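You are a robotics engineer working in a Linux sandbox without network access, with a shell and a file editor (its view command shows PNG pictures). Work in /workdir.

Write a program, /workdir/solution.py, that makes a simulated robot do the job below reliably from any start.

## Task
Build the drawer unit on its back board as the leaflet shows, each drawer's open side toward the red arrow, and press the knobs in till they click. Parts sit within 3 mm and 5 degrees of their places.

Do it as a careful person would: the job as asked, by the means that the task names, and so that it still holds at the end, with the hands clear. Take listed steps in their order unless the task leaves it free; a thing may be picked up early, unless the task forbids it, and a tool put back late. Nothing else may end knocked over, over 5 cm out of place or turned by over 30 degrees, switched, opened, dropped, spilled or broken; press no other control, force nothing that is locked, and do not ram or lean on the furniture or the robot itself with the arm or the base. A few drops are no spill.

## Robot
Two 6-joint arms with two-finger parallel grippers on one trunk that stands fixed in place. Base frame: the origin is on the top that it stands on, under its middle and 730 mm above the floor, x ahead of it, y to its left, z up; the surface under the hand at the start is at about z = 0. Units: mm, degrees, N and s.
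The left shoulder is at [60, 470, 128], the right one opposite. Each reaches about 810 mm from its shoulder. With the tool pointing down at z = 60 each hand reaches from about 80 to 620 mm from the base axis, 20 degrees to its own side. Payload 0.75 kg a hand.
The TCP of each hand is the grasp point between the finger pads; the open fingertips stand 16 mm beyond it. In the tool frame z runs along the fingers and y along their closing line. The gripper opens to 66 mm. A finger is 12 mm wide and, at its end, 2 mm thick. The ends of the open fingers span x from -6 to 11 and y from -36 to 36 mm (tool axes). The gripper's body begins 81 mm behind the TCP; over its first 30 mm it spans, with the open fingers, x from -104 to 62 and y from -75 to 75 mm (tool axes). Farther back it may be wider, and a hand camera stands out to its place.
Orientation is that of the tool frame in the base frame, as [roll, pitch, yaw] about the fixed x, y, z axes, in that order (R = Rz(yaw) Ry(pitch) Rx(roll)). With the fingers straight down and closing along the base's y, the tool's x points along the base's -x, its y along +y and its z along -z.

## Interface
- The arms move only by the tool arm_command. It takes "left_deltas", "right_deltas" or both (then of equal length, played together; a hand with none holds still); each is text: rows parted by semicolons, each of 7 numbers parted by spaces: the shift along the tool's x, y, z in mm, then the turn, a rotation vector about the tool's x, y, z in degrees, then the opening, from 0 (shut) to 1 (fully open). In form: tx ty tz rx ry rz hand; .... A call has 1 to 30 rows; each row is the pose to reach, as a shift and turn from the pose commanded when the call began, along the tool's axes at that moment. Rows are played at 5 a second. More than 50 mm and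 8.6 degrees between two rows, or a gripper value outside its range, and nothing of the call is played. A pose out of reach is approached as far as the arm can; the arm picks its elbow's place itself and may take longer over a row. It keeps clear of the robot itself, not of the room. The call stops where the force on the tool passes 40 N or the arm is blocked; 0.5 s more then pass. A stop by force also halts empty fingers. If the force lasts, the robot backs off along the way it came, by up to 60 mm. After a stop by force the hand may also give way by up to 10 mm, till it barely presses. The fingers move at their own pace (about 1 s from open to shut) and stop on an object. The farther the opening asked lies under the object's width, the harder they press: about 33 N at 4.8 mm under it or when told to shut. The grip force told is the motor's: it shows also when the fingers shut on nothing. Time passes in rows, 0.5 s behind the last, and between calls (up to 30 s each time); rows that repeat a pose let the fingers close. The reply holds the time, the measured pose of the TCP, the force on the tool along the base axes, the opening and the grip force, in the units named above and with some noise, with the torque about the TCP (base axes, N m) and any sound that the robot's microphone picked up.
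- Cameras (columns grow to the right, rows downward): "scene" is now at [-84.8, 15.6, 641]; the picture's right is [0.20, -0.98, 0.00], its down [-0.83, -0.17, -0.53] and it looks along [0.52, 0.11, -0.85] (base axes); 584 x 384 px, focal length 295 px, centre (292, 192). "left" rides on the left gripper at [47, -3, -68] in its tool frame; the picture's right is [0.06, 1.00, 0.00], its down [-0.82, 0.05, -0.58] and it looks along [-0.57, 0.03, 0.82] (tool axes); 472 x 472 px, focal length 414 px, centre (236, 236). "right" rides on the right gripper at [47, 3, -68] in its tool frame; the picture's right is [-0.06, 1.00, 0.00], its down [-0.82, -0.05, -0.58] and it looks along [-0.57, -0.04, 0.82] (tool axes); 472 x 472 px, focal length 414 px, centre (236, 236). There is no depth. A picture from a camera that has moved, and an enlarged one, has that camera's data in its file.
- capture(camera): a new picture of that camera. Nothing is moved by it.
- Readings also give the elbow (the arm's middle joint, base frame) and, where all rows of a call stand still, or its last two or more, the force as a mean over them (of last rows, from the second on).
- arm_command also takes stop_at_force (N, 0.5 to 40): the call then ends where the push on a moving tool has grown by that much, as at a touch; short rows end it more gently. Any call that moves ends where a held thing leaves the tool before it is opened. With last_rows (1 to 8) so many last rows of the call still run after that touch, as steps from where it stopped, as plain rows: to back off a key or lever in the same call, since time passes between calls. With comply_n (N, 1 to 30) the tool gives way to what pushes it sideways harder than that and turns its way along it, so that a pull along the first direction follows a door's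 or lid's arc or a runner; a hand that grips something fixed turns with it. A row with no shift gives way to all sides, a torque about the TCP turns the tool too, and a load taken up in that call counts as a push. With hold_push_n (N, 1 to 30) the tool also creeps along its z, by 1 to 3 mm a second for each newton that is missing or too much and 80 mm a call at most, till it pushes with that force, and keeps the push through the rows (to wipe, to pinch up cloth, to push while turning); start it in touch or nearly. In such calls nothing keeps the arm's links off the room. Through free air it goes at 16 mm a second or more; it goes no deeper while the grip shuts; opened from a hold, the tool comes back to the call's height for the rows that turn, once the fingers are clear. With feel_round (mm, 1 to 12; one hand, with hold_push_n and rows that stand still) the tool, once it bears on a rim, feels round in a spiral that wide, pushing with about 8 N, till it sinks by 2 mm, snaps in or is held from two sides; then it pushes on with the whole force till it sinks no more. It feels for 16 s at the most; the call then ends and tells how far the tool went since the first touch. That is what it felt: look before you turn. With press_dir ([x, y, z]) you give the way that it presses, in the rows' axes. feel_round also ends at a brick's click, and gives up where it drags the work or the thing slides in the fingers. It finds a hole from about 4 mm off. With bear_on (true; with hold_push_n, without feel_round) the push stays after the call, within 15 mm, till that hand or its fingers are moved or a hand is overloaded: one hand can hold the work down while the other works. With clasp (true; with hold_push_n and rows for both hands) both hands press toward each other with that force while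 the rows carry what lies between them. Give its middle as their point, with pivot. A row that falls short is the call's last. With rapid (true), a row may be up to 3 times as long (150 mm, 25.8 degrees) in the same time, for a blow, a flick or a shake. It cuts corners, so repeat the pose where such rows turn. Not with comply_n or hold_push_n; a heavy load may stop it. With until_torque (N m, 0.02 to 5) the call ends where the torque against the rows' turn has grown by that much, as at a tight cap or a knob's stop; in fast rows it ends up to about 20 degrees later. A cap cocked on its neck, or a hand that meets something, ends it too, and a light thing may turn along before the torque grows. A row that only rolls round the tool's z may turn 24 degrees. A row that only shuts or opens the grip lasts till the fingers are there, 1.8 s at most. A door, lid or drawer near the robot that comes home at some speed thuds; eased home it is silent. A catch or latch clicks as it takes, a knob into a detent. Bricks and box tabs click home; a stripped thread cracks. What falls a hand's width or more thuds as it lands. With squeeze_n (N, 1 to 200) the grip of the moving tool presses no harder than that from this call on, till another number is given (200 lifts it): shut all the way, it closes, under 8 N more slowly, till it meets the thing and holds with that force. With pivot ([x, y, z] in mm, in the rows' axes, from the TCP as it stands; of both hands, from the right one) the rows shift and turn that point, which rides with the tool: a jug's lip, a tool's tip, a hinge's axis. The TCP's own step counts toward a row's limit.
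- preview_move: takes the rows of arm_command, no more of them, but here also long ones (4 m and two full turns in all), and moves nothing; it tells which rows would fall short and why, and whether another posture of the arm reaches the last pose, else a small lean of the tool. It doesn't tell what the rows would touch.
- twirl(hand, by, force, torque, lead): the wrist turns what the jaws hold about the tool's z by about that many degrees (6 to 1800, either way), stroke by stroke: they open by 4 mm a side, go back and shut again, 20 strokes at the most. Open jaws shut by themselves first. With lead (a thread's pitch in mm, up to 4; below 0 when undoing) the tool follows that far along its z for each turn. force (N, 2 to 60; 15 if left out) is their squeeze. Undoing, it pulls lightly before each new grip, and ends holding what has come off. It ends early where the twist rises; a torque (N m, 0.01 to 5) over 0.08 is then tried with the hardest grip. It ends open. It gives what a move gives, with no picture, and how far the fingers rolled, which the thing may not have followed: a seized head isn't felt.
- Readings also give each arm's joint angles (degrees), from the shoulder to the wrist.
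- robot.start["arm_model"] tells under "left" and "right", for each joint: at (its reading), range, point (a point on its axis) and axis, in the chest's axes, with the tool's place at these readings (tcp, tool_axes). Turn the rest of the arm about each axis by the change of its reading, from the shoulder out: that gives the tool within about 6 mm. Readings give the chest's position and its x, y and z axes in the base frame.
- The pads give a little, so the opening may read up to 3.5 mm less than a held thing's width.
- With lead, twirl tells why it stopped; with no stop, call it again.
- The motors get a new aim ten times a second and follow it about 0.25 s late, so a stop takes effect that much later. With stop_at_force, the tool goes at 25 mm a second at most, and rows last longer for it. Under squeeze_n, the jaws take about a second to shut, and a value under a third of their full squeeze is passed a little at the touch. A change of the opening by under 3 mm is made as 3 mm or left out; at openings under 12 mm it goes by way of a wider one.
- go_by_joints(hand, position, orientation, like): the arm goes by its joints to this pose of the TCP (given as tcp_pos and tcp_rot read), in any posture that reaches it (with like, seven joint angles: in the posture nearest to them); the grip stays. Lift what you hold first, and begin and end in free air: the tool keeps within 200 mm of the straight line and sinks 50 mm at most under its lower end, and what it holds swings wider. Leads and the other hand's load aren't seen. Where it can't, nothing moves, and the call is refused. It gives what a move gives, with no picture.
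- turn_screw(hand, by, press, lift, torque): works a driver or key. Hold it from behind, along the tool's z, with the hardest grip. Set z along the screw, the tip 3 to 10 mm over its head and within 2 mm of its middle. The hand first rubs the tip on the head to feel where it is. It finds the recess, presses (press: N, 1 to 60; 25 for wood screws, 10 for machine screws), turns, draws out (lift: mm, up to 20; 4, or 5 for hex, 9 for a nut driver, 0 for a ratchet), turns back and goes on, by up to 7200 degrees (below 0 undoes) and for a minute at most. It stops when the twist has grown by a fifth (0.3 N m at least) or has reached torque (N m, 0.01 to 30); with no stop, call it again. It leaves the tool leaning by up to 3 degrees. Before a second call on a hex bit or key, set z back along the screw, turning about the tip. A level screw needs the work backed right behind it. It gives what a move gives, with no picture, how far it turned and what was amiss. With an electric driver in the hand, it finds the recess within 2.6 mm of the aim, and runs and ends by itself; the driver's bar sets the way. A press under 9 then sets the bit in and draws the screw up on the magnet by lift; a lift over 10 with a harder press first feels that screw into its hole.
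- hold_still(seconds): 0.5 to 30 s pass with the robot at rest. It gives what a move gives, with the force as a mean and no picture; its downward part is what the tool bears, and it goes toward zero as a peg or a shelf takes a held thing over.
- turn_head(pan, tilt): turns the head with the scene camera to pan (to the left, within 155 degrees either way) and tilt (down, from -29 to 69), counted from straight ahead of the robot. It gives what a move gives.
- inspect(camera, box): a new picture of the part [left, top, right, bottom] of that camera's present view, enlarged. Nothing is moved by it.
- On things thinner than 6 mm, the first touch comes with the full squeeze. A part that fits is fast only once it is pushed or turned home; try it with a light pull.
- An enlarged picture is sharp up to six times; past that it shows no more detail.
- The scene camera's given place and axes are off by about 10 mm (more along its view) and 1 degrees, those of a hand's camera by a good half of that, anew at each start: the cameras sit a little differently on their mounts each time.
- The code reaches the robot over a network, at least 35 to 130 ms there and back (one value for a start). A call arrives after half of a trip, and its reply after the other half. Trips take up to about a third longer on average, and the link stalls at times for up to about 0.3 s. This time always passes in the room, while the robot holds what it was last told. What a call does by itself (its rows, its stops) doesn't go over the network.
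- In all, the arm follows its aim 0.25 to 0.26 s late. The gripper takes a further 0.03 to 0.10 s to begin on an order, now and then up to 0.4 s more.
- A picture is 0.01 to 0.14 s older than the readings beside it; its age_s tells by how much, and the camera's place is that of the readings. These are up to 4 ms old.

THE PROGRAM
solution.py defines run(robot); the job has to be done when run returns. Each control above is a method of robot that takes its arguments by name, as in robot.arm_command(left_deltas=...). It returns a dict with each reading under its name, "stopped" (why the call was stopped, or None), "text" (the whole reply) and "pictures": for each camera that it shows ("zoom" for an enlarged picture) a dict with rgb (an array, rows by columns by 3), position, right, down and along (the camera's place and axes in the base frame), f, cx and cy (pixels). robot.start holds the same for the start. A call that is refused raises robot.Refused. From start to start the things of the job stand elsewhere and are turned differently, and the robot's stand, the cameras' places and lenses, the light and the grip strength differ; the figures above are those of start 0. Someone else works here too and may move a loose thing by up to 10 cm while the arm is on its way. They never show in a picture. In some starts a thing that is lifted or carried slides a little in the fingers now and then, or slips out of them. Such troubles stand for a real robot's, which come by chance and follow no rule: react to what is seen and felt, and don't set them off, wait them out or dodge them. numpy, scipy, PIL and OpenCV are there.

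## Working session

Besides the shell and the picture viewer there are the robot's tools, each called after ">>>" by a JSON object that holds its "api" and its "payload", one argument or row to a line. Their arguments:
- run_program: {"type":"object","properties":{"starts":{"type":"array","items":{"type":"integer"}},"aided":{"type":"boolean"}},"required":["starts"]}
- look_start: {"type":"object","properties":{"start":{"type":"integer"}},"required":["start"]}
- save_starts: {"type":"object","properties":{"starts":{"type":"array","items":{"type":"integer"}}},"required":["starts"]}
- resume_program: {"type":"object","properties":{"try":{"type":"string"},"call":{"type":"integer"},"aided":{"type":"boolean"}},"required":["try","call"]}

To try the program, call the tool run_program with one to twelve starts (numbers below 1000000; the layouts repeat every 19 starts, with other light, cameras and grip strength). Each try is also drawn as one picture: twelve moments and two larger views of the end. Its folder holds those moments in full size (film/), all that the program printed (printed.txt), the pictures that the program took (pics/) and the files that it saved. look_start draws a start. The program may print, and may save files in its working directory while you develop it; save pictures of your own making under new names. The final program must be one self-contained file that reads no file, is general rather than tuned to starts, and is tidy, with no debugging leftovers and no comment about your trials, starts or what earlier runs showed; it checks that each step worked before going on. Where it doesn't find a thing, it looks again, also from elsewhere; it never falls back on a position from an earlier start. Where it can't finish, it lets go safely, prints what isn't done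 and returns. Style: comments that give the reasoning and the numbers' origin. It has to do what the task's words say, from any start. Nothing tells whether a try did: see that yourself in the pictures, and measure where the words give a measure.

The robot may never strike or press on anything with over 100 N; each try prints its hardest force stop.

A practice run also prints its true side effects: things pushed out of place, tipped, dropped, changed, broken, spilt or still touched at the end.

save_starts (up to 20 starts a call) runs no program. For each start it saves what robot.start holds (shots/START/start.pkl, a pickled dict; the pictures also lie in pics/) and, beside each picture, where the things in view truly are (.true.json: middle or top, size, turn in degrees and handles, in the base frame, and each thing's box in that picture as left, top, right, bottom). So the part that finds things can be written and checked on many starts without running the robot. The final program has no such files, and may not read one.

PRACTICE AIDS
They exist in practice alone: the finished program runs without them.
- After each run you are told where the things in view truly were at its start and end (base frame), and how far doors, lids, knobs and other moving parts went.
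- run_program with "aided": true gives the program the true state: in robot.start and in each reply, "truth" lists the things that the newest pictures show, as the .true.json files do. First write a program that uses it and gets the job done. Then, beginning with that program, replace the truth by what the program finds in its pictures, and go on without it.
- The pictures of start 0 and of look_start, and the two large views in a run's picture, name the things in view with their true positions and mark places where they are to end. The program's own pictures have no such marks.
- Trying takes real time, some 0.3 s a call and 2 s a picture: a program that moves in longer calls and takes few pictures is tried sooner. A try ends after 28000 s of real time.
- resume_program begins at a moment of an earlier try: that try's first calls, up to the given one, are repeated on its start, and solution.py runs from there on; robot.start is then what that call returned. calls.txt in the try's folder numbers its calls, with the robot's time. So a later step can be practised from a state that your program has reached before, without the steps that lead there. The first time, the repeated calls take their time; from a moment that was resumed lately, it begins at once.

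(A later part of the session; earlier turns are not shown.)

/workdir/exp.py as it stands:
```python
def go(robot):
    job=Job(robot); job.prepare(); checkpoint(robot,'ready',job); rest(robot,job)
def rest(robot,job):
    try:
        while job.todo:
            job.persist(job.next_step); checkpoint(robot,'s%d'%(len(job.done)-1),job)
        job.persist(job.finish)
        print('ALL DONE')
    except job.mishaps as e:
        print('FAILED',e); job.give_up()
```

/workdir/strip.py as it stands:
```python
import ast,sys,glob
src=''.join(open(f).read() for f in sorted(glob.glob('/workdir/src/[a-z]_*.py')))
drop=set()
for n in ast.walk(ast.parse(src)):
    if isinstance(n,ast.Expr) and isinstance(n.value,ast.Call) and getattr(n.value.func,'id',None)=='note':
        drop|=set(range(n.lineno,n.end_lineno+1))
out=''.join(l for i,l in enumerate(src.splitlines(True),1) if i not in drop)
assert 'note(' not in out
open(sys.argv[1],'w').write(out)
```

```bash
cd /workdir && ls && cat build.sh && python3 dg.py 031 | head -150
```

```text
__pycache__
allcases.py
build.sh
cal0.py
cases.py
ck.py
devlib.py
devrec.py
dg.py
drops.py
dv.py
ed.py
exp.py
exp1.py
exp_drop.py
exp_lean.py
exp_m.py
exp_res.py
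fr.py
fr2.py
hs.py
kv.py
lostcase.py
meas.py
mont.py
offs.py
pfit.py
pics
rp.sh
runs
rv.py
shots
slide.py
slips.py
sn.py
snap.py
solution.py
src
srv0.py
srv1.py
srv2.py
start0
strip.py
summ.py
t.py
t1.py
t10.py
t11.py
t12.py
t13.py
t14.py
t15.py
t16.py
t17.py
t18.py
t19.py
t2.py
t20.py
t21.py
t22.py
t23.py
t24.py
t25.py
t26.py
t27.py
t28.py
t29.py
t3.py
t30.py
t31.py
t32.py
t33.py
t34.py
t35.py
t4.py
t5.py
t6.py
t7.py
t8.py
t9.py
tm.py
tmp
tr.py
tw.py
unsnap.py
vis0.py
#!/bin/bash
# build.sh [exp.py]: with an argument, a development build
cd /workdir
if [ -n "$1" ]; then cat src/[a-y]_*.py devrec.py "$1" > solution.py; else python3 strip.py solution.py; fi
python3 -m py_compile solution.py && wc -l solution.py
== 57 | S(l) i. | S(l) i. | C(l) i.F0- i...... | C(l) i.F0+ i...... | L(l) i...... | Sh(l) i.F0+ i..F1+ i.... | Sh(l) i..... | D(l) i.. | D(l10) i.. | D(l30) i.. | D(l10) i.. | D(l20) i.. | D(r30) i.. | K(r50) i.P | K(r50) i.P | K(r50) i.P | K(r45) i.P | K(r15) i.P | K(r20>) | K(r45) i.P
== 58 draw | S(l) i. | S(l) i. | C(l) i.F0+ i...... | C(l) i........ | L(l) i...... | Sh(l) i.... | Sh(l) i.... | D(l20)
   T[a drawer isn't where it was @350] found(0.3) | D(l30)
   T[the left arm stopped: stopped in row 4 (left hand): the held thing left the @369] found(87.) | D(l40) i.. STR [0.04 2.99] left | D(l20) i.. | D(r20>) | D(l20) i.. | D(l10) i.. | D(l40) i.. | D(r62>) found(88.) | D(l28>) found(0.1) | D(l) i.. | K(r15) i.P | K(r45) i.P | K(r50) i.P | K(r15>) | K(l45) i.P | K(r20>) | K(l45) i.P | K(r20>) | K(l45) i.P
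== 61 | S(l) i. | S(l) i. | C(l) i.F0+ i...... | C(l) i...... | L(l) i..... STR [ 6.59 -0.19] left i......... i....... | Sh(l) i.... | Sh(l10) i.... | D(l20) i.... | D(l30) i.. | D(r>) | D(l10) i.. | D(r>) | D(l10)
   T[a drawer isn't where it was @542] found(0.1) | D(l30) i.. | D(r>) | D(l10) i.. | D(l40) i.. | K(r45) i.P | K(r45) i.P | K(r15) i.P | K(r20>) | K(l40) i.P | K(r1>) | K(r40) i.P | K(r>) | K(r45) i.P
== 63 | S(l) i. | S(l) i. | C(l) i....... | C(l) i.F0- i.F0+ i...... | L(l) STR [ 6.72 -0.13] left i...... | Sh(l) i.... | Sh(l10) i.... | D(l10) i.. | D(r>) | D(l20) i.. | D(r50) i.. | D(l30) i.. | D(r>) | D(l10) i.. | D(r20>) | D(l10) i.. | K(r50) i.P | K(r16>) | K(r45) i.P | K(r14>) | K(r40) i.P | K(r14) i.P | K(r>) | K(r45) i.P | K:none draw | K(r16) i.P
== 64 | S(l) i. | S(l) i. | C(l) i.F0+ i...... | C(l) i.F0+ i...... | L(l) i.F0+ i...... | Sh(l) i..... | Sh(l) i.F0+ i.F0- i.... | D(l10) i.. | D(l20) i.. | D(l30) i.. | D(l30) i.. STR [6.26 0.21] left | D(r50) i.. | D(r>) | D(l10) i.. | K(l45) i.P | K(r50) i.P | K(r15) i.P | K(r>) | K(l40) i.pP | K(r>) | K(r45) i.P | K(r>) | K(r45) i.P
== 65 draw | S(l) i. | S(l) i. | C(l) i...... | C(l) i...... | L(l) i.F0+ i...... | Sh(l) i.... | Sh(l) i.... | D(l) i.. | D(l20) i.. | D(l30) i.. | D(r30) i.F0+ i.. | D(r40) i.. | D(l20)
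   T[a drawer isn't where it was @486]
   T[the left hand can't reach a pose @487] found(0.1) | D(r40>) | D(l10) i.. | K(r50) i.P | K(r50) i.P | K(r40) i.F0+ i.P | K(r15) i.F0+ i.P | K(r15) i.P | K(r20) i.P
== 67 draw | S(l) i. | S(l10) i. | C(l) i...... | C(l) i...... | L(l) i...... | Sh(l) i..... | Sh(l) i..F1+ i..F1+ i.... | D(l30) i.. | D(l30) i.. | D(r>) | D(l10) i.. | D(r50) i... | D(r20) i.. | D(r20>) | D(l20) i.. | K(r45) i.P | K(r45) i.F0+ i.P | K(r45) i.F0+ i.P | K(r40) i.P | K(r15) i.P | K(r20) i.P
== 68 | S(l) i.F0+ i. | S(l) i.F0+ i. | C(l) i...... | C(l) i.F0+ i...... | L(l) i.F0+ i...... | Sh(l) i.... | Sh(l) i.... | D(l10) i.. | D(l30) i.. | D(r40) i.. | D(l40) i.. | D(l50) i.. | D(r30)
   T[a drawer isn't where it was @534] found(0.0) | D(l10) i.. | K(l50) i.P | K(r40) i.P | K(r16) i.P | K(r14>) | K(l45) i.P | K(r>) | K(r40) i.P | K(r24) i.P
== 70 | S(l) i. | S(l) i. | C(l) i...... | C(l) i...... | L(l) i...... | Sh(l) i.... | Sh(l) i.... | D(l10) i.. | D(l20) i.. | D(l40) i.. | D(r40) i.. | D(r40) i.. | D(l30) i.. | K(r50) i.P | K(r>) | K(l40) i.P | K(r>) | K(l40) i.P | K(r15) i.P | K(r25) i.F0+ i.F0+ i.P | K(r20>) | K(r40) i.P
== 71 draw | S(l) i. | S(l) i. | C(l) i...... | C(l) i...... | L(l) i........ STR [0.14 6.45] left | Sh(l) i.F0- i.F0+ i...... | Sh(l10) i.F0+ i.... | D(r40) i... STR [-0.06 6.65] left | D(l20) i.. | D(l20) i.. | D(r30) i.. | D(r10>) | D(l10) i.. | D(l30) i.. | K(r45) i.P | K(r45) i.P | K(r>) | K(r40) i.F0+ i.P | K(r15) i.P | K(r20) i.P | K(r2>) | K(r45) i.P
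== 72 draw | S(l) i. | S(l) i. | C(l) i...... | C(l) i...... | L(l) i...... | Sh(l) i..... | Sh(l) i.... | D(r40) i.. | D(r20) i... | D(r20) i.. | D(l50) i.. | D(r20) i.. | D(r40) i.. | K(r45) i.P | K(r45) i.P | K(r45) i.P | K(r1>) | K(l45) i.P | K(r15>) | K(r45) i.P | K(r15>) | K(l45) i.F0+ i.F0+ i.P
== 75 draw draw | S(l) i. | S(l) i. | C(l) i...... | C(l) i.F0- i...... | L(l) i........ | Sh(l) i.... | Sh(l) i.... | D(l20) i.. | D(l20) i.. | D(l40) i.. | D(l20) i.. | D(r30>) | D(l10) i.. | D(l30) i.. | K(r50) i.F0+ i.P | K(r50) i.P | K(r50) i.P | K(r>) | K(l45) i.F0+ i.P | K(r1>) | K(l45) i.F0+ i.pP | K(r>) | K(l45) i.F0+ i
   T[the knob can't be brought to its place @893] i !! | K(l40) i.F0+ i !! | K(l15)
   T[a knob isn't where it was @943] | K(l15) i.P
```

```bash
cd /workdir && wc -l src/*.py && ls tries 2>/dev/null | tail -20; ls -d */ 
```

```text
    70 src/a_geom.py
   240 src/b_shapes.py
   287 src/c_vision.py
   255 src/d_arm.py
   303 src/e_rig.py
   239 src/f_find.py
   208 src/g_kinds.py
   230 src/h_survey.py
   247 src/i_plan.py
   507 src/j_job.py
    15 src/z_run.py
  2601 total
__pycache__/
pics/
runs/
shots/
src/
start0/
tmp/
```

```bash
cd /workdir && ls runs | tail -20; ls runs/031* | head -30
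```

```text
027_start62
027_start66
027_start69
027_start73
027_start74
028_start69
029_start60
030_start74
031_start57
031_start58
031_start61
031_start63
031_start64
031_start65
031_start67
031_start68
031_start70
031_start71
031_start72
031_start75
runs/031_start57:
calls.pkl
calls.txt
ck_032_ready.pkl
ck_063_s0.pkl
ck_090_s1.pkl
ck_149_s2.pkl
ck_201_s3.pkl
ck_247_s4.pkl
ck_341_s5.pkl
ck_384_s6.pkl
ck_412_s7.pkl
ck_444_s8.pkl
ck_474_s9.pkl
ck_507_s10.pkl
ck_534_s11.pkl
ck_568_s12.pkl
ck_605_s13.pkl
ck_632_s14.pkl
ck_656_s15.pkl
ck_687_s16.pkl
ck_713_s17.pkl
ck_752_s18.pkl
film
film.png
notes.txt
pics
printed.txt
solution.py
start.pkl
```

```bash
cd /workdir && cat src/j_job.py
```

```text
# ---------------------------------------------------------------- doing the job
UNIT_SLACK = (1.5, 1.5, 0, 0, 0, 0.6)       # the back board lies loose, and creeps a little under the work
WALL_SLACK = (0, 0, 0, 2.5, 0, 0)
KNOB_FORCES = (10, 14, 17)                  # with the joints' friction, 19 N read as 40 N, at which the robot stops
IN_PLACE = (1, 1, 4, 2, 2, 1)               # how far a part that has gone in may be from its seat


class Job(Planner):
    # ---- taking and letting go
    def close_on(self, kind, way):
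        """Shuts the fingers on a thing; gives where it was in the tool's frame just before."""
        arm, thing, grip = way.arm, way.thing, way.grip
        thing.T, arm.aim_opening = way.T, grip.opening
        self.park(self.other(arm))
        self.travel(arm, drawn_back(thing.T @ grip.aim))
        if not self.measure(arm, [(thing, self.slack(kind, thing))], scene=False, trials=self.nudged(thing.T)):
            if thing is not self.unit:
                self.lose(thing)
            raise Trouble("a %s isn't where it was" % thing.name)
        tool = thing.T @ grip.aim
        self.move(arm, drawn_back(tool, 26), tool, pace=0.4)
        note('  at grip', to_step(inv(tool) @ arm.tool))
        if (inv(tool) @ arm.tool)[2, 3] < -5:
            self.mistrust[arm.side, id(grip)] += 15
            raise Trouble("the fingers landed on something")
        between = inv(arm.tool) @ thing.T
        self.grip(arm, 0)
        note('  width', arm.opening)
        self.taken, arm.span = way, grip.width
        return between

    def seize(self, kind, way):
        """The same, and sees that the fingers stand as wide as the thing is. Askew, it turns fully only when lifted."""
        between = self.close_on(kind, way)
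        if not self.holds(way.arm) and not (way.grip.cock and way.arm.opening > way.grip.width):
            self.mistrust[way.arm.side, id(way.grip)] += 15
            self.let_go(way.arm, way.grip.opening)
            raise Trouble("the fingers didn't close on the %s" % way.thing.name)
        return between

    def take(self, kind, way):
        arm, thing, grip = way.arm, way.thing, way.grip
        between = inv(grip.T) @ grip.aim @ self.seize(kind, way)
        arm.held = Thing(thing.name, thing.shape, squared(between, grip), thing.colour)
        self.things.remove(thing)
        self.move(arm, shift(z=22) @ arm.tool, pace=0.3, settle=False)
        self.move(arm, self.lifted(arm, thing.shape, way.T @ grip.aim @ inv(grip.T), grip.T), pace=0.8)
        self.see_load(arm)

    def see_load(self, arm):
        if not self.holds(arm) or not self.measure(arm, scene=arm.held.shape is not KNOB):
            raise Trouble("the %s isn't in the hand as it should be" % arm.held.name)

    @staticmethod
    def slack(kind, thing):
        """How far a thing that waits may be from where it was last seen."""
        if kind is KNOBS:
            return (4, 4, 0, 0, 0, 0) if abs(thing.T[2, 2]) > 0.9 else (1.5, 5, 5, 10, 5, 0)
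        if thing.fallen:
            return 4, 4, 4, 4, 4, 4
        return UNIT_SLACK if thing.name == "unit" else (8, 8, 0, 0, 0, 8) if kind is DRAWERS else (1.5, 1, 1, 1.5, 0, 0.5)

    @staticmethod
    def nudged(T):
        return [slid(T, x, y, yaw) for x in range(-12, 13, 2) for y in range(-12, 13, 2) for yaw in range(-12, 13, 4)]

    @staticmethod
    def holds(arm):
        return -4 < arm.opening - arm.span < 2        # the pads give by up to 3.5 mm

    def let_go(self, arm, opening=0.0):
        arm.held = None
        self.grip(arm, min(max(opening, arm.span + 9), FULL_OPENING), rows=4)
        self.move(arm, drawn_back(arm.tool), pace=0.5)

    def set_down(self, arm, spot=None, for_good=False):
        """Sets the held part down on a spot; or on any free one, if the hold is not as that spot needs.

        A board can't be taken up from the bare table again, so it is laid there only for good.
        """
        kind, held = KINDS[arm.held.name], arm.held
        grip = self.taken.grip._replace(T=inv(held.T), opening=min(arm.span + 9, FULL_OPENING), cock=0)
        if spot is None or self.pick_effort(arm, kind, spot, grip) == np.inf:
            spot = self.free_spot(arm, kind, grip)[1]
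        askew = spot is None
        if askew and (kind.rests or for_good):
            spot = self.bare_spot(arm, kind, grip)
        if spot is None:
            raise Trouble("there is no room to set the %s down" % kind.name)
        if kind.rests or askew:
            self.travel(arm, self.lifted(arm, kind.shape, spot, grip.T), settle=False)
            self.move(arm, shift(z=25) @ spot @ grip.T, pace=0.8)
            seen = self.measure(arm, scene=False)
            self.press(arm, [(shift(z=z) @ spot @ inv(held.T), [0, 0, -force], spot[:3, 3], rows)
                             for z, force, rows in ((4, 0, 5), (0, 1.5, 4), (0, 1.5, 2))])
        else:
            seen = self.into_rack(arm, kind, spot)
        note('  set down', seen, askew, to_step(inv(spot) @ arm.load.T))
        miss = arm.load.T[:3, 3] - spot[:3, 3]
        if miss[2] > (6 if seen and not askew else 12):
            raise Trouble("something is in the way where the %s was to be set down" % kind.name)
        thing = Thing(kind.name, kind.shape, shift(*miss[:2] * bool(kind.rests)) @ spot, held.colour)
        self.things.append(thing)
        self.let_go(arm)
        if not for_good and (self.taken.thing.fallen and kind is DRAWERS or askew or not seen):
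            self.lose(thing)
            self.survey()

    def into_rack(self, arm, kind, slot):
        """Lowers the held board into a slot of the rack; gives whether it has gone in."""
        def look():
            if not self.holds(arm) or not self.measure(arm, [(self.named("rack")[0], (0,) * 6)]):
                raise Trouble("the rack or the held part isn't where it should be")

        for side in (1, -1, 1):
            corner = kind.corners[0] * [0, side, 0]
            entry, rest = ([kind.step(slot, corner, *row) for row in rows] for rows in slot_entry(kind.half[1], kind.rim))
            self.approach(arm, lambda: entry[0][0], corner, look)
            self.carry_through(arm, entry)
            look()
            note('  in slot', to_step(inv(slot) @ arm.load.T))
            if (inv(slot) @ arm.load.T)[2, 3] < SLOT_DEPTH - 2.5:
                self.carry_through(arm, rest)
                return True
            self.move(arm, shift(z=25) @ arm.tool, pace=0.3)
        return False

    def draw_near(self):
        """Draws the back board to a better place, if the arm has trouble reaching it."""
        for _ in range(3):
            way = self.better_place()
            note('draw', self.strain(self.unit.T), way.cost, way.arm and (way.arm.side, to_step(inv(way.T) @ way.spot), way.grip.width, way.grip.T[:3, 3]))
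            if not way.arm:
                return
            self.seize(None, way)
            self.move(way.arm, way.spot @ inv(self.unit.T) @ way.arm.tool, pace=0.15)
            self.unit.T = way.spot
            self.let_go(way.arm)
            self.survey()

    def draw_out(self):
        """Slides a knob away from what it lies against; gives whether there was a way to."""
        way = cheapest([Way(np.inf)] + [self.way_out(knob) for knob in self.named("knob") if lean(knob.T) > 45])
        note('draw out', way.cost)
        if way.arm:
            self.close_on(KNOBS, way)
            self.lose(way.thing)
            self.move(way.arm, way.spot @ inv(way.T) @ way.arm.tool, pace=0.15)
            self.let_go(way.arm)
            self.find_knobs()
        return bool(way.arm)

    def stand_up(self, kind, board):
        """Rights a board that leans on another, since too little of it stands out to be gripped.

        The shut fingertips bear on its top edge and draw it round its foot, which mostly rests in a slot's mouth and drops in.
        """
        def tops():
            T = board.T if lean(board.T) < 90 else board.T @ shift(z=kind.top) @ turn(y=180)
            angle = np.degrees(np.arcsin(T[2, 1]))
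            foot = shift(y=-np.sign(angle) * kind.half[1])
            return [T @ foot @ turn(x=-part * angle) @ inv(foot) @ shift(z=kind.top) for part in np.linspace(0, 1, 5)]

        point = tops()[0][:3, 3]
        arm, tool = self.over(point)
        arm.aim_opening = 0
        self.travel(arm, shift(z=30) @ tool)
        self.measure(arm, [(board, self.slack(kind, board))], scene=False)
        steps = [(shift(*top[:3, 3] - point) @ tool @ shift(x=3), -3 * top[:3, 2], top[:3, 3], 4) for top in tops()]
        self.move(arm, shift(z=8) @ steps[0][0], pace=0.4, settle=False)
        self.lose(board)
        self.press(arm, steps + steps[-1:])
        self.move(arm, shift(z=40) @ arm.tool, pace=0.3)
        self.survey()

    def fetch(self):
        """Takes up a part that is due, so that it can go in from that grip."""
        kind = self.todo[0].kind
        for _ in range(5):
            if kind is KNOBS and not self.named("knob"):
                self.find_knobs()
            for board in self.named(kind.name) if not kind.rests else ():
                if 7 < min(lean(board.T), 180 - lean(board.T)) < 45 and self.mistrust[kind] < 3:
                    self.mistrust[kind] += 1        # after three tries the grips have their turn
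                    note('stand up', lean(board.T))
                    self.stand_up(kind, board)
                    break
            way = self.choose()
            note('plan', kind.name, self.todo[0].colour, way.cost, way.arm and (way.arm.side, way.thing.T[:3, 3], round(180 - lean(way.T @ way.grip.T)),
                 way.grip.width, way.spot is not None and way.spot[:3, 3]), 't', self.robot.t, 'call', self.robot.n)
            if not way.arm and kind is KNOBS and self.draw_out():
                continue
            if not way.arm:
                raise Trouble("no %s is %s" % (kind.name, "within reach" if self.named(kind.name) else "to be seen"))
            self.take(kind, way)
            if way.spot is None:
                return
            self.set_down(way.arm, way.spot)
        raise Trouble("the %s can't be brought within reach" % kind.name)

    # ---- putting a part in
    def offset(self, arm, place):
        """The held part's pose as seen from its seat."""
        return inv(self.unit.T @ place) @ arm.load.T

    def carry_through(self, arm, steps):
        self.press(arm, [(T @ inv(arm.held.T), *rest) for T, *rest in steps])

    def approach(self, arm, goal, corner, look):
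        """Brings the held part just over the pose goal(), until a look shows its corner within a millimetre.

        The play in the joints, which the readings don't show, shifts the hand by up to 3 mm on the way.
        """
        self.travel(arm, self.lifted(arm, arm.held.shape, goal(), inv(arm.held.T)))
        for count in range(5):
            look()
            miss = apply(arm.load.T, corner) - apply(goal(), corner)
            note('  approach', miss)
            if count == 4 or np.linalg.norm(miss[:2]) < 1 and miss[2] < 9:
                return
            self.move(arm, shift(z=3 + miss[2] / 25) @ goal() @ inv(arm.held.T), pace=0.6)

    def play(self, arm, kind, place, corner, rows):
        """Takes the held part through some entry rows and looks where it has got to."""
        self.carry_through(arm, [kind.step(self.unit.T @ place, corner, *row) for row in rows])
        note('  played', to_step(self.offset(arm, place)), arm.force)
        self.check(arm, pressed=True)
        note('  off', to_step(self.offset(arm, place)))
        return self.offset(arm, place)

    def measure_unit(self, arm, *more, **options):
        return self.measure(arm, [(self.unit, UNIT_SLACK), *((wall, WALL_SLACK) for wall in self.walls), *more], **options)

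    def check(self, arm, pressed=False):
        if not self.holds(arm) or not self.measure_unit(arm, pressed=pressed):
            raise Trouble("the unit or the held part isn't where it should be")

    def withdraw(self, arm, kind, place):
        """Draws the held part out, and back over where it was taken: from there the scene camera sees it and the unit."""
        self.move(arm, shift(z=max(0.0, kind.rim - self.offset(arm, place)[2, 3]) + 10) @ arm.tool, pace=0.25, settle=False)
        self.move(arm, self.lifted(arm, kind.shape, arm.load.T, inv(arm.held.T)), pace=0.7, settle=False)
        self.travel(arm, self.lifted(arm, kind.shape, self.taken.T, self.taken.grip.T))
        self.see_load(arm)

    def insert(self, arm, step):
        kind, place, corner = step.kind, None, None
        for attempt in range(6):
            if kind in (CROSSES, LONGS):
                self.straighten()
            ways = [way for way in self.put_ways(arm, step, self.taken.grip._replace(T=inv(arm.held.T))) if way[0] < np.inf]
            note('insert', kind.name, [(round(way[0]), way[3]) for way in ways][:4], 't', self.robot.t)
            if not ways:
                raise Trouble("the %s can't be brought to its place" % kind.name)
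            # Each corner leads twice; the second try makes up for what went wrong in the first.
            ways = [way for way in ways if way[1] is place] or [way for way in ways if way[1] is ways[0][1]]
            if attempt % 2 == 0:
                ways, nudges = [way for way in ways if way[2] is not corner] or ways, np.zeros(len(kind.entry))
            else:
                ways = [way for way in ways if way[2] is corner] or ways
            _, place, corner, drop = ways[0]
            self.approach(arm, lambda: kind.step(self.unit.T @ place, corner, *kind.entry[0][0])[0], corner, lambda: self.check(arm))
            self.left_at, self.clicked = (arm, place), False
            for phase, rows in enumerate(kind.entry):
                offset = self.play(arm, kind, place, corner, [(along + nudges[phase], *rest) for along, *rest in rows])
                fault = kind.fault(phase, offset, corner)
                nudges[phase] += fault
                if fault:
                    note('  FAULT', phase, float(fault))
                    break
            if not fault and kind is KNOBS:
                self.bear_down(arm, arm.tool, arm.load.T[:3, 3], KNOB_FORCES[:2])
            if not fault and (kind is KNOBS or self.lower(arm, kind, place, corner, drop)):
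                self.let_go(arm)
                return
            self.withdraw(arm, kind, place)
            self.left_at = None
        raise Trouble("the %s doesn't go in" % kind.name)

    def lower(self, arm, kind, place, corner, drop):
        """Lowers a part that has entered; gives whether it went all the way."""
        end, catches, sweeps = kind.rim - 9, 0, 0
        for goal in (*kind.pauses, drop):
            while kind.height(self.offset(arm, place)) > goal + 2.3:
                step = to_step(self.offset(arm, place))
                height, caught = step[2], kind.height(self.offset(arm, place)) > end + 2.3
                astray = kind in (CROSSES, LONGS) and (not sweeps or self.beside_notch(place, step))
                catches, sweeps = catches + (caught and not astray), sweeps + astray
                # Between the walls a part can't be this far off: then one end of it is on top of something.
                if catches > 3 or sweeps > 3 or (abs(step[[0, 1, 4]]) > (4.5, 3, 4)).any():
                    return False
                if not astray:
                    # The walls hold the part in line more finely than a picture shows: where it is now, it is right.
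                    # Only the side boards don't, since they give way.
                    step *= [kind in (CROSSES, LONGS), 0, 1] + [height > kind.rim - 20] * 3
                    arm.held.T = inv(arm.tool) @ self.unit.T @ place @ from_step(step)
                # Each further catch is met from higher up, and with a harder push where that leans no side board.
                again = caught * max(0, catches - 1)
                start, push = height + 1.5 * caught + 0.7 * again, 1.1 + 0.4 * again * (kind is SHORTS)
                rows = [kind.level(start, (0, 0, 0), 2)]
                if astray:
                    # Swung slowly to and fro, an end that rubs on a side board beside its notch drops into it.
                    end, swing = height - (10 if sweeps == 1 else 3), 1.5 + sweeps
                    rows += [(-0.4 * step[0] * np.sign(corner[0]), trail / 2, h - kind.rim, 0, 0, trail, (0, 0, 0), 0, count)
                             for h, trail, count in zip(np.linspace(height, end, 5), (0, swing, -swing, swing / 2), (2, 4, 8, 6))]
                elif caught or goal > 0 and height < goal + 11:
                    # On a ledge the load soon holds the part fast. So there it sinks by only a millimetre while it is
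                    # pushed once round in a circle.
                    end = max(goal, height - 5) if caught else goal
                    rows += [kind.level(h, (push * np.cos(2 * np.pi * h), push * np.sin(2 * np.pi * h), 0))
                             for h in np.arange(start, end + 1, -1 / 8)]
                else:
                    end = goal      # the last 12 mm go slowly, since that is where a board meets its groove's rim
                    rows += [kind.level(goal + 12, (0, 0, 0), int((height - goal) / 8))] * int(height > goal + 16)
                self.play(arm, kind, place, corner, rows + [kind.level(end, (0, 0, -0.5 - 2 * (end == 0)), count) for count in (4, 2)])
        return True

    def beside_notch(self, place, step):
        """Whether an end of the held part reaches less than a fifth of the 3.5 mm into its notch."""
        along = step[0] * place[0, 0] * np.array([1, -1])
        depths = 3.5 + along - np.radians([wall.lean for wall in self.walls]) * (step[2] + place[2, 3] + GROOVE_DEPTH)
        note('  depths', depths, [round(float(wall.lean), 1) for wall in self.walls])
        return depths.min() < 0.7

    # ---- seeing that it is home
    def over(self, point):
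        """The arm and the tool pose to press on a point: leant a little, so that one known corner of the fingers bears."""
        ways = []
        for arm in self.arms:
            x, y, _ = point - arm.shoulder
            for tilt, turned in ((tilt, turned) for tilt in (8, 16, 24, 32, 40) for turned in (0, 60, -60, 110, -110)):
                tool = flat(*point[:2], np.degrees(np.arctan2(y, x)) + turned, point[2]) @ turn(y=-tilt) @ DOWN @ shift(*-FRONT_TIP)
                cost = 0.3 * tilt + 0.05 * abs(turned) + 0.02 * np.linalg.norm(point - arm.tool[:3, 3])
                ways.append((cost + self.effort(arm, [shift(z=h) @ tool for h in (5, 50)], 0), arm, tool))
        effort, arm, tool = cheapest(ways)
        if effort == np.inf:
            raise Trouble("no hand can press there")
        self.park(self.other(arm))
        return arm, tool

    def bear_down(self, arm, tool, point, forces):
        """Presses down with one force after the other, until something clicks."""
        steps = [(tool, [0, 0, -force], point, rows) for force in forces for rows in (4, 2)]
        for k in range(0, len(steps), 2):
            if not self.clicked:
                self.press(arm, steps[k:k + 2])
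                note('  pressed', steps[k][1], arm.tool[:3, 3] - tool[:3, 3], arm.force, self.clicked)
        self.send(arm, [arm.aim_for(arm.q)] * 3)

    def push(self, point, forces):
        """Presses with the shut fingertips on a point of the unit's frame, harder and harder until something clicks."""
        arm, tool = self.over(apply(self.unit.T, point))
        tool = inv(self.unit.T) @ tool
        arm.aim_opening = 0
        self.travel(arm, shift(z=25) @ self.unit.T @ tool)
        if not self.measure_unit(arm):
            raise Trouble("the unit isn't where it should be")
        tool, point = self.unit.T @ tool, apply(self.unit.T, point)
        self.press(arm, [(shift(z=4) @ tool, [0, 0, 0], point, 5), (tool, [0, 0, -2], point, 4)])
        self.bear_down(arm, tool, point, forces)
        self.move(arm, shift(z=40) @ tool, pace=0.5)
        return arm

    def seat(self, step):
        """Looks at the part that was let go in its place, and presses it home if it isn't."""
        kind, (arm, place) = step.kind, self.left_at
        top = kind.top + (kind is KNOBS)
        for attempt in range(4):
            part = Thing(kind.name, kind.shape, self.unit.T @ place)
            if np.linalg.norm(arm.tool[:3, 3] - apply(part.T, [0, 0, top])) > 110:
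                arm, tool = self.over(apply(part.T, [0, 0, top]))
                self.travel(arm, shift(z=50) @ tool)
            trials = [shift(z=z) @ part.T for z in np.arange(0, kind.rim, 1.5)]
            found = self.measure_unit(arm, (part, IN_PLACE), trials=trials)
            offset = inv(self.unit.T @ place) @ part.T
            note('  seat', found, to_step(offset), self.clicked)
            if not found or np.linalg.norm(offset[:2, 3]) > 3:
                self.left_at = None
                self.lose(Thing(kind.name, kind.shape, self.unit.T @ place, step.colour))
                raise Trouble("the %s isn't in its place" % kind.name)
            if kind.height(offset) < 2.5 and (kind is not KNOBS or self.clicked):
                if kind is SIDES:
                    self.walls.append(Wall(self.unit, place))
                    self.things.append(self.walls[-1])
                else:
                    self.unit.shape = Shape().add(self.unit.shape).add(kind.shape, place)
                self.done.append(self.todo.pop(0))
                self.left_at = None
                return
            arm = self.push(apply(place, [0, 0, top + max(0, offset[2, 3])]), KNOB_FORCES if kind is KNOBS else (3, 6))
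        raise Trouble("the %s doesn't go home" % kind.name)

    def leans(self):
        """Looks by how much each side board leans outward."""
        view = self.scene_view(np.concatenate([each.corners for each in [self.unit] + self.walls]), margin=8)
        blinds = self.left.blinds + self.right.blinds + [arm.load for arm in self.arms if arm.held]
        for wall in self.walls:
            wall.lean = find_lean(view, wall, self.besides(wall) + blinds)
        return np.array([wall.lean for wall in self.walls])

    def straighten(self):
        """Pushes upright each side board that leans; pushed over by more than 4 degrees, one wedges in its groove.

        It is pushed at its upper edge by the face of the board in the hand, or else by the side of the shut fingers.
        """
        for _ in range(4):
            holder = self.holder()
            for arm in () if holder else self.arms:
                self.park(arm)
            leans = self.leans()
            worst = abs(leans).argmax()
            if abs(leans[worst]) < 2:
                return
            seat, out, ways = self.walls[worst].seat, -np.sign(leans[worst]), []
            if holder:
                half, tools = holder.held.shape.corners()[:, 1].max(), [turn(z=yaw) @ inv(holder.held.T) for yaw in (0, 180)]
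            else:
                half, tools = 7.5, [grip.T for grip in grips((0, 0, 0), 0, 0, 0, TILTS)]        # a finger, 12 mm behind its end
            for arm, tool, x in product([holder] if holder else self.arms, tools, (0, 35, -35)):
                near, far = (seat @ shift(x, out * (6 + half + gap), 83 - 12) @ tool for gap in (0, 6 + 1.5 * abs(leans[worst])))
                cost = self.effort(arm, [far, shift(z=40) @ far], arm.opening * bool(holder)) + 0.4 * (180 - lean(far)) + 0.1 * abs(x)
                if cost < np.inf and arm.in_range(near) and self.room(arm, arm.reach(far), 0, arm.held) > 2:
                    ways.append((cost, arm, near, far))
            if not ways:
                break
            _, arm, near, far = cheapest(ways)
            note('straighten', leans, arm.side)
            self.park(self.other(arm))
            arm.aim_opening = 0
            self.travel(arm, shift(z=40) @ far)
            self.measure_unit(arm)
            self.move(arm, far, pace=0.4)
            # Once a cross board is in, there is something to push against.
            force = -out * seat[:3, 1] * (1.0 if len(self.done) > 2 else 0.0)
            self.press(arm, [(near, force, apply(near, PAD), rows) for rows in (7, 3)])
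            self.move(arm, far, shift(z=40) @ far, pace=0.4)
            self.park(arm)
        raise Trouble("a side board doesn't stay upright")

    # ---- the whole
    def free_hands(self):
        """After a trouble: lifts what is held clear of the work, and opens a hand that holds nothing and draws it back."""
        for arm in self.arms:
            if arm.held:
                self.grip(arm, 0)       # after a slip the fingers may still be on their way
            if arm.held and not self.holds(arm) and not self.left_at:
                if arm.opening > 3.5:       # the pads have only slid to where it is thinner
                    arm.span = arm.opening + 1
                else:
                    self.lose(arm.load)
            if not self.holds(arm):
                arm.held = None
            if arm.held:
                self.left_at = None
                if arm.load.corners[:, 2].min() < 130 and arm.tool[2, 3] < 200:
                    self.move(arm, self.lifted(arm, arm.held.shape, arm.load.T, inv(arm.held.T)), pace=0.3)
            elif arm.tool[2, 3] < 150:
                self.grip(arm, min(arm.opening + 9, FULL_OPENING), rows=4)
                self.move(arm, drawn_back(arm.tool), pace=0.4)

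    def next_step(self, troubles):
        """Puts in the part that is due, going on from wherever the last trouble left it."""
        arm = self.holder()
        if arm and (troubles > 1 or self.taken.spot is not None):       # it goes better with a fresh hold
            self.mistrust[arm.side, id(self.taken.grip)] += 15
            self.set_down(arm)
        if not self.left_at:
            if not self.holder():
                if not self.done:
                    self.draw_near()
                if len(self.done) > 4 and not troubles and max(abs(wall.lean) for wall in self.walls) > 3:
                    self.straighten()
                self.fetch()
            self.insert(self.holder(), self.todo[0])
        self.seat(self.todo[0])

    def persist(self, action):
        """Tries an action until it works, seven times at the most."""
        for troubles in range(7):
            try:
                if troubles:
                    self.free_hands()
                    self.survey()
                return action(troubles)
            except self.mishaps as trouble:
                note('TROUBLE', trouble, 't', self.robot.t, 'call', self.robot.n, '' if isinstance(trouble, Trouble) else traceback.format_exc())
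                last = trouble
        raise last

    def finish(self, troubles):
        for arm in self.arms:
            self.park(arm)
        self.find_unit()
        self.straighten()

    def give_up(self):
        """Sets down what is held and takes the hands away; gives whether that worked."""
        for _ in range(3):
            with suppress(*self.mishaps):
                self.free_hands()
                if self.holder():
                    self.set_down(self.holder(), for_good=True)
                for arm in self.arms:
                    self.park(arm)
                return True
        return False
```

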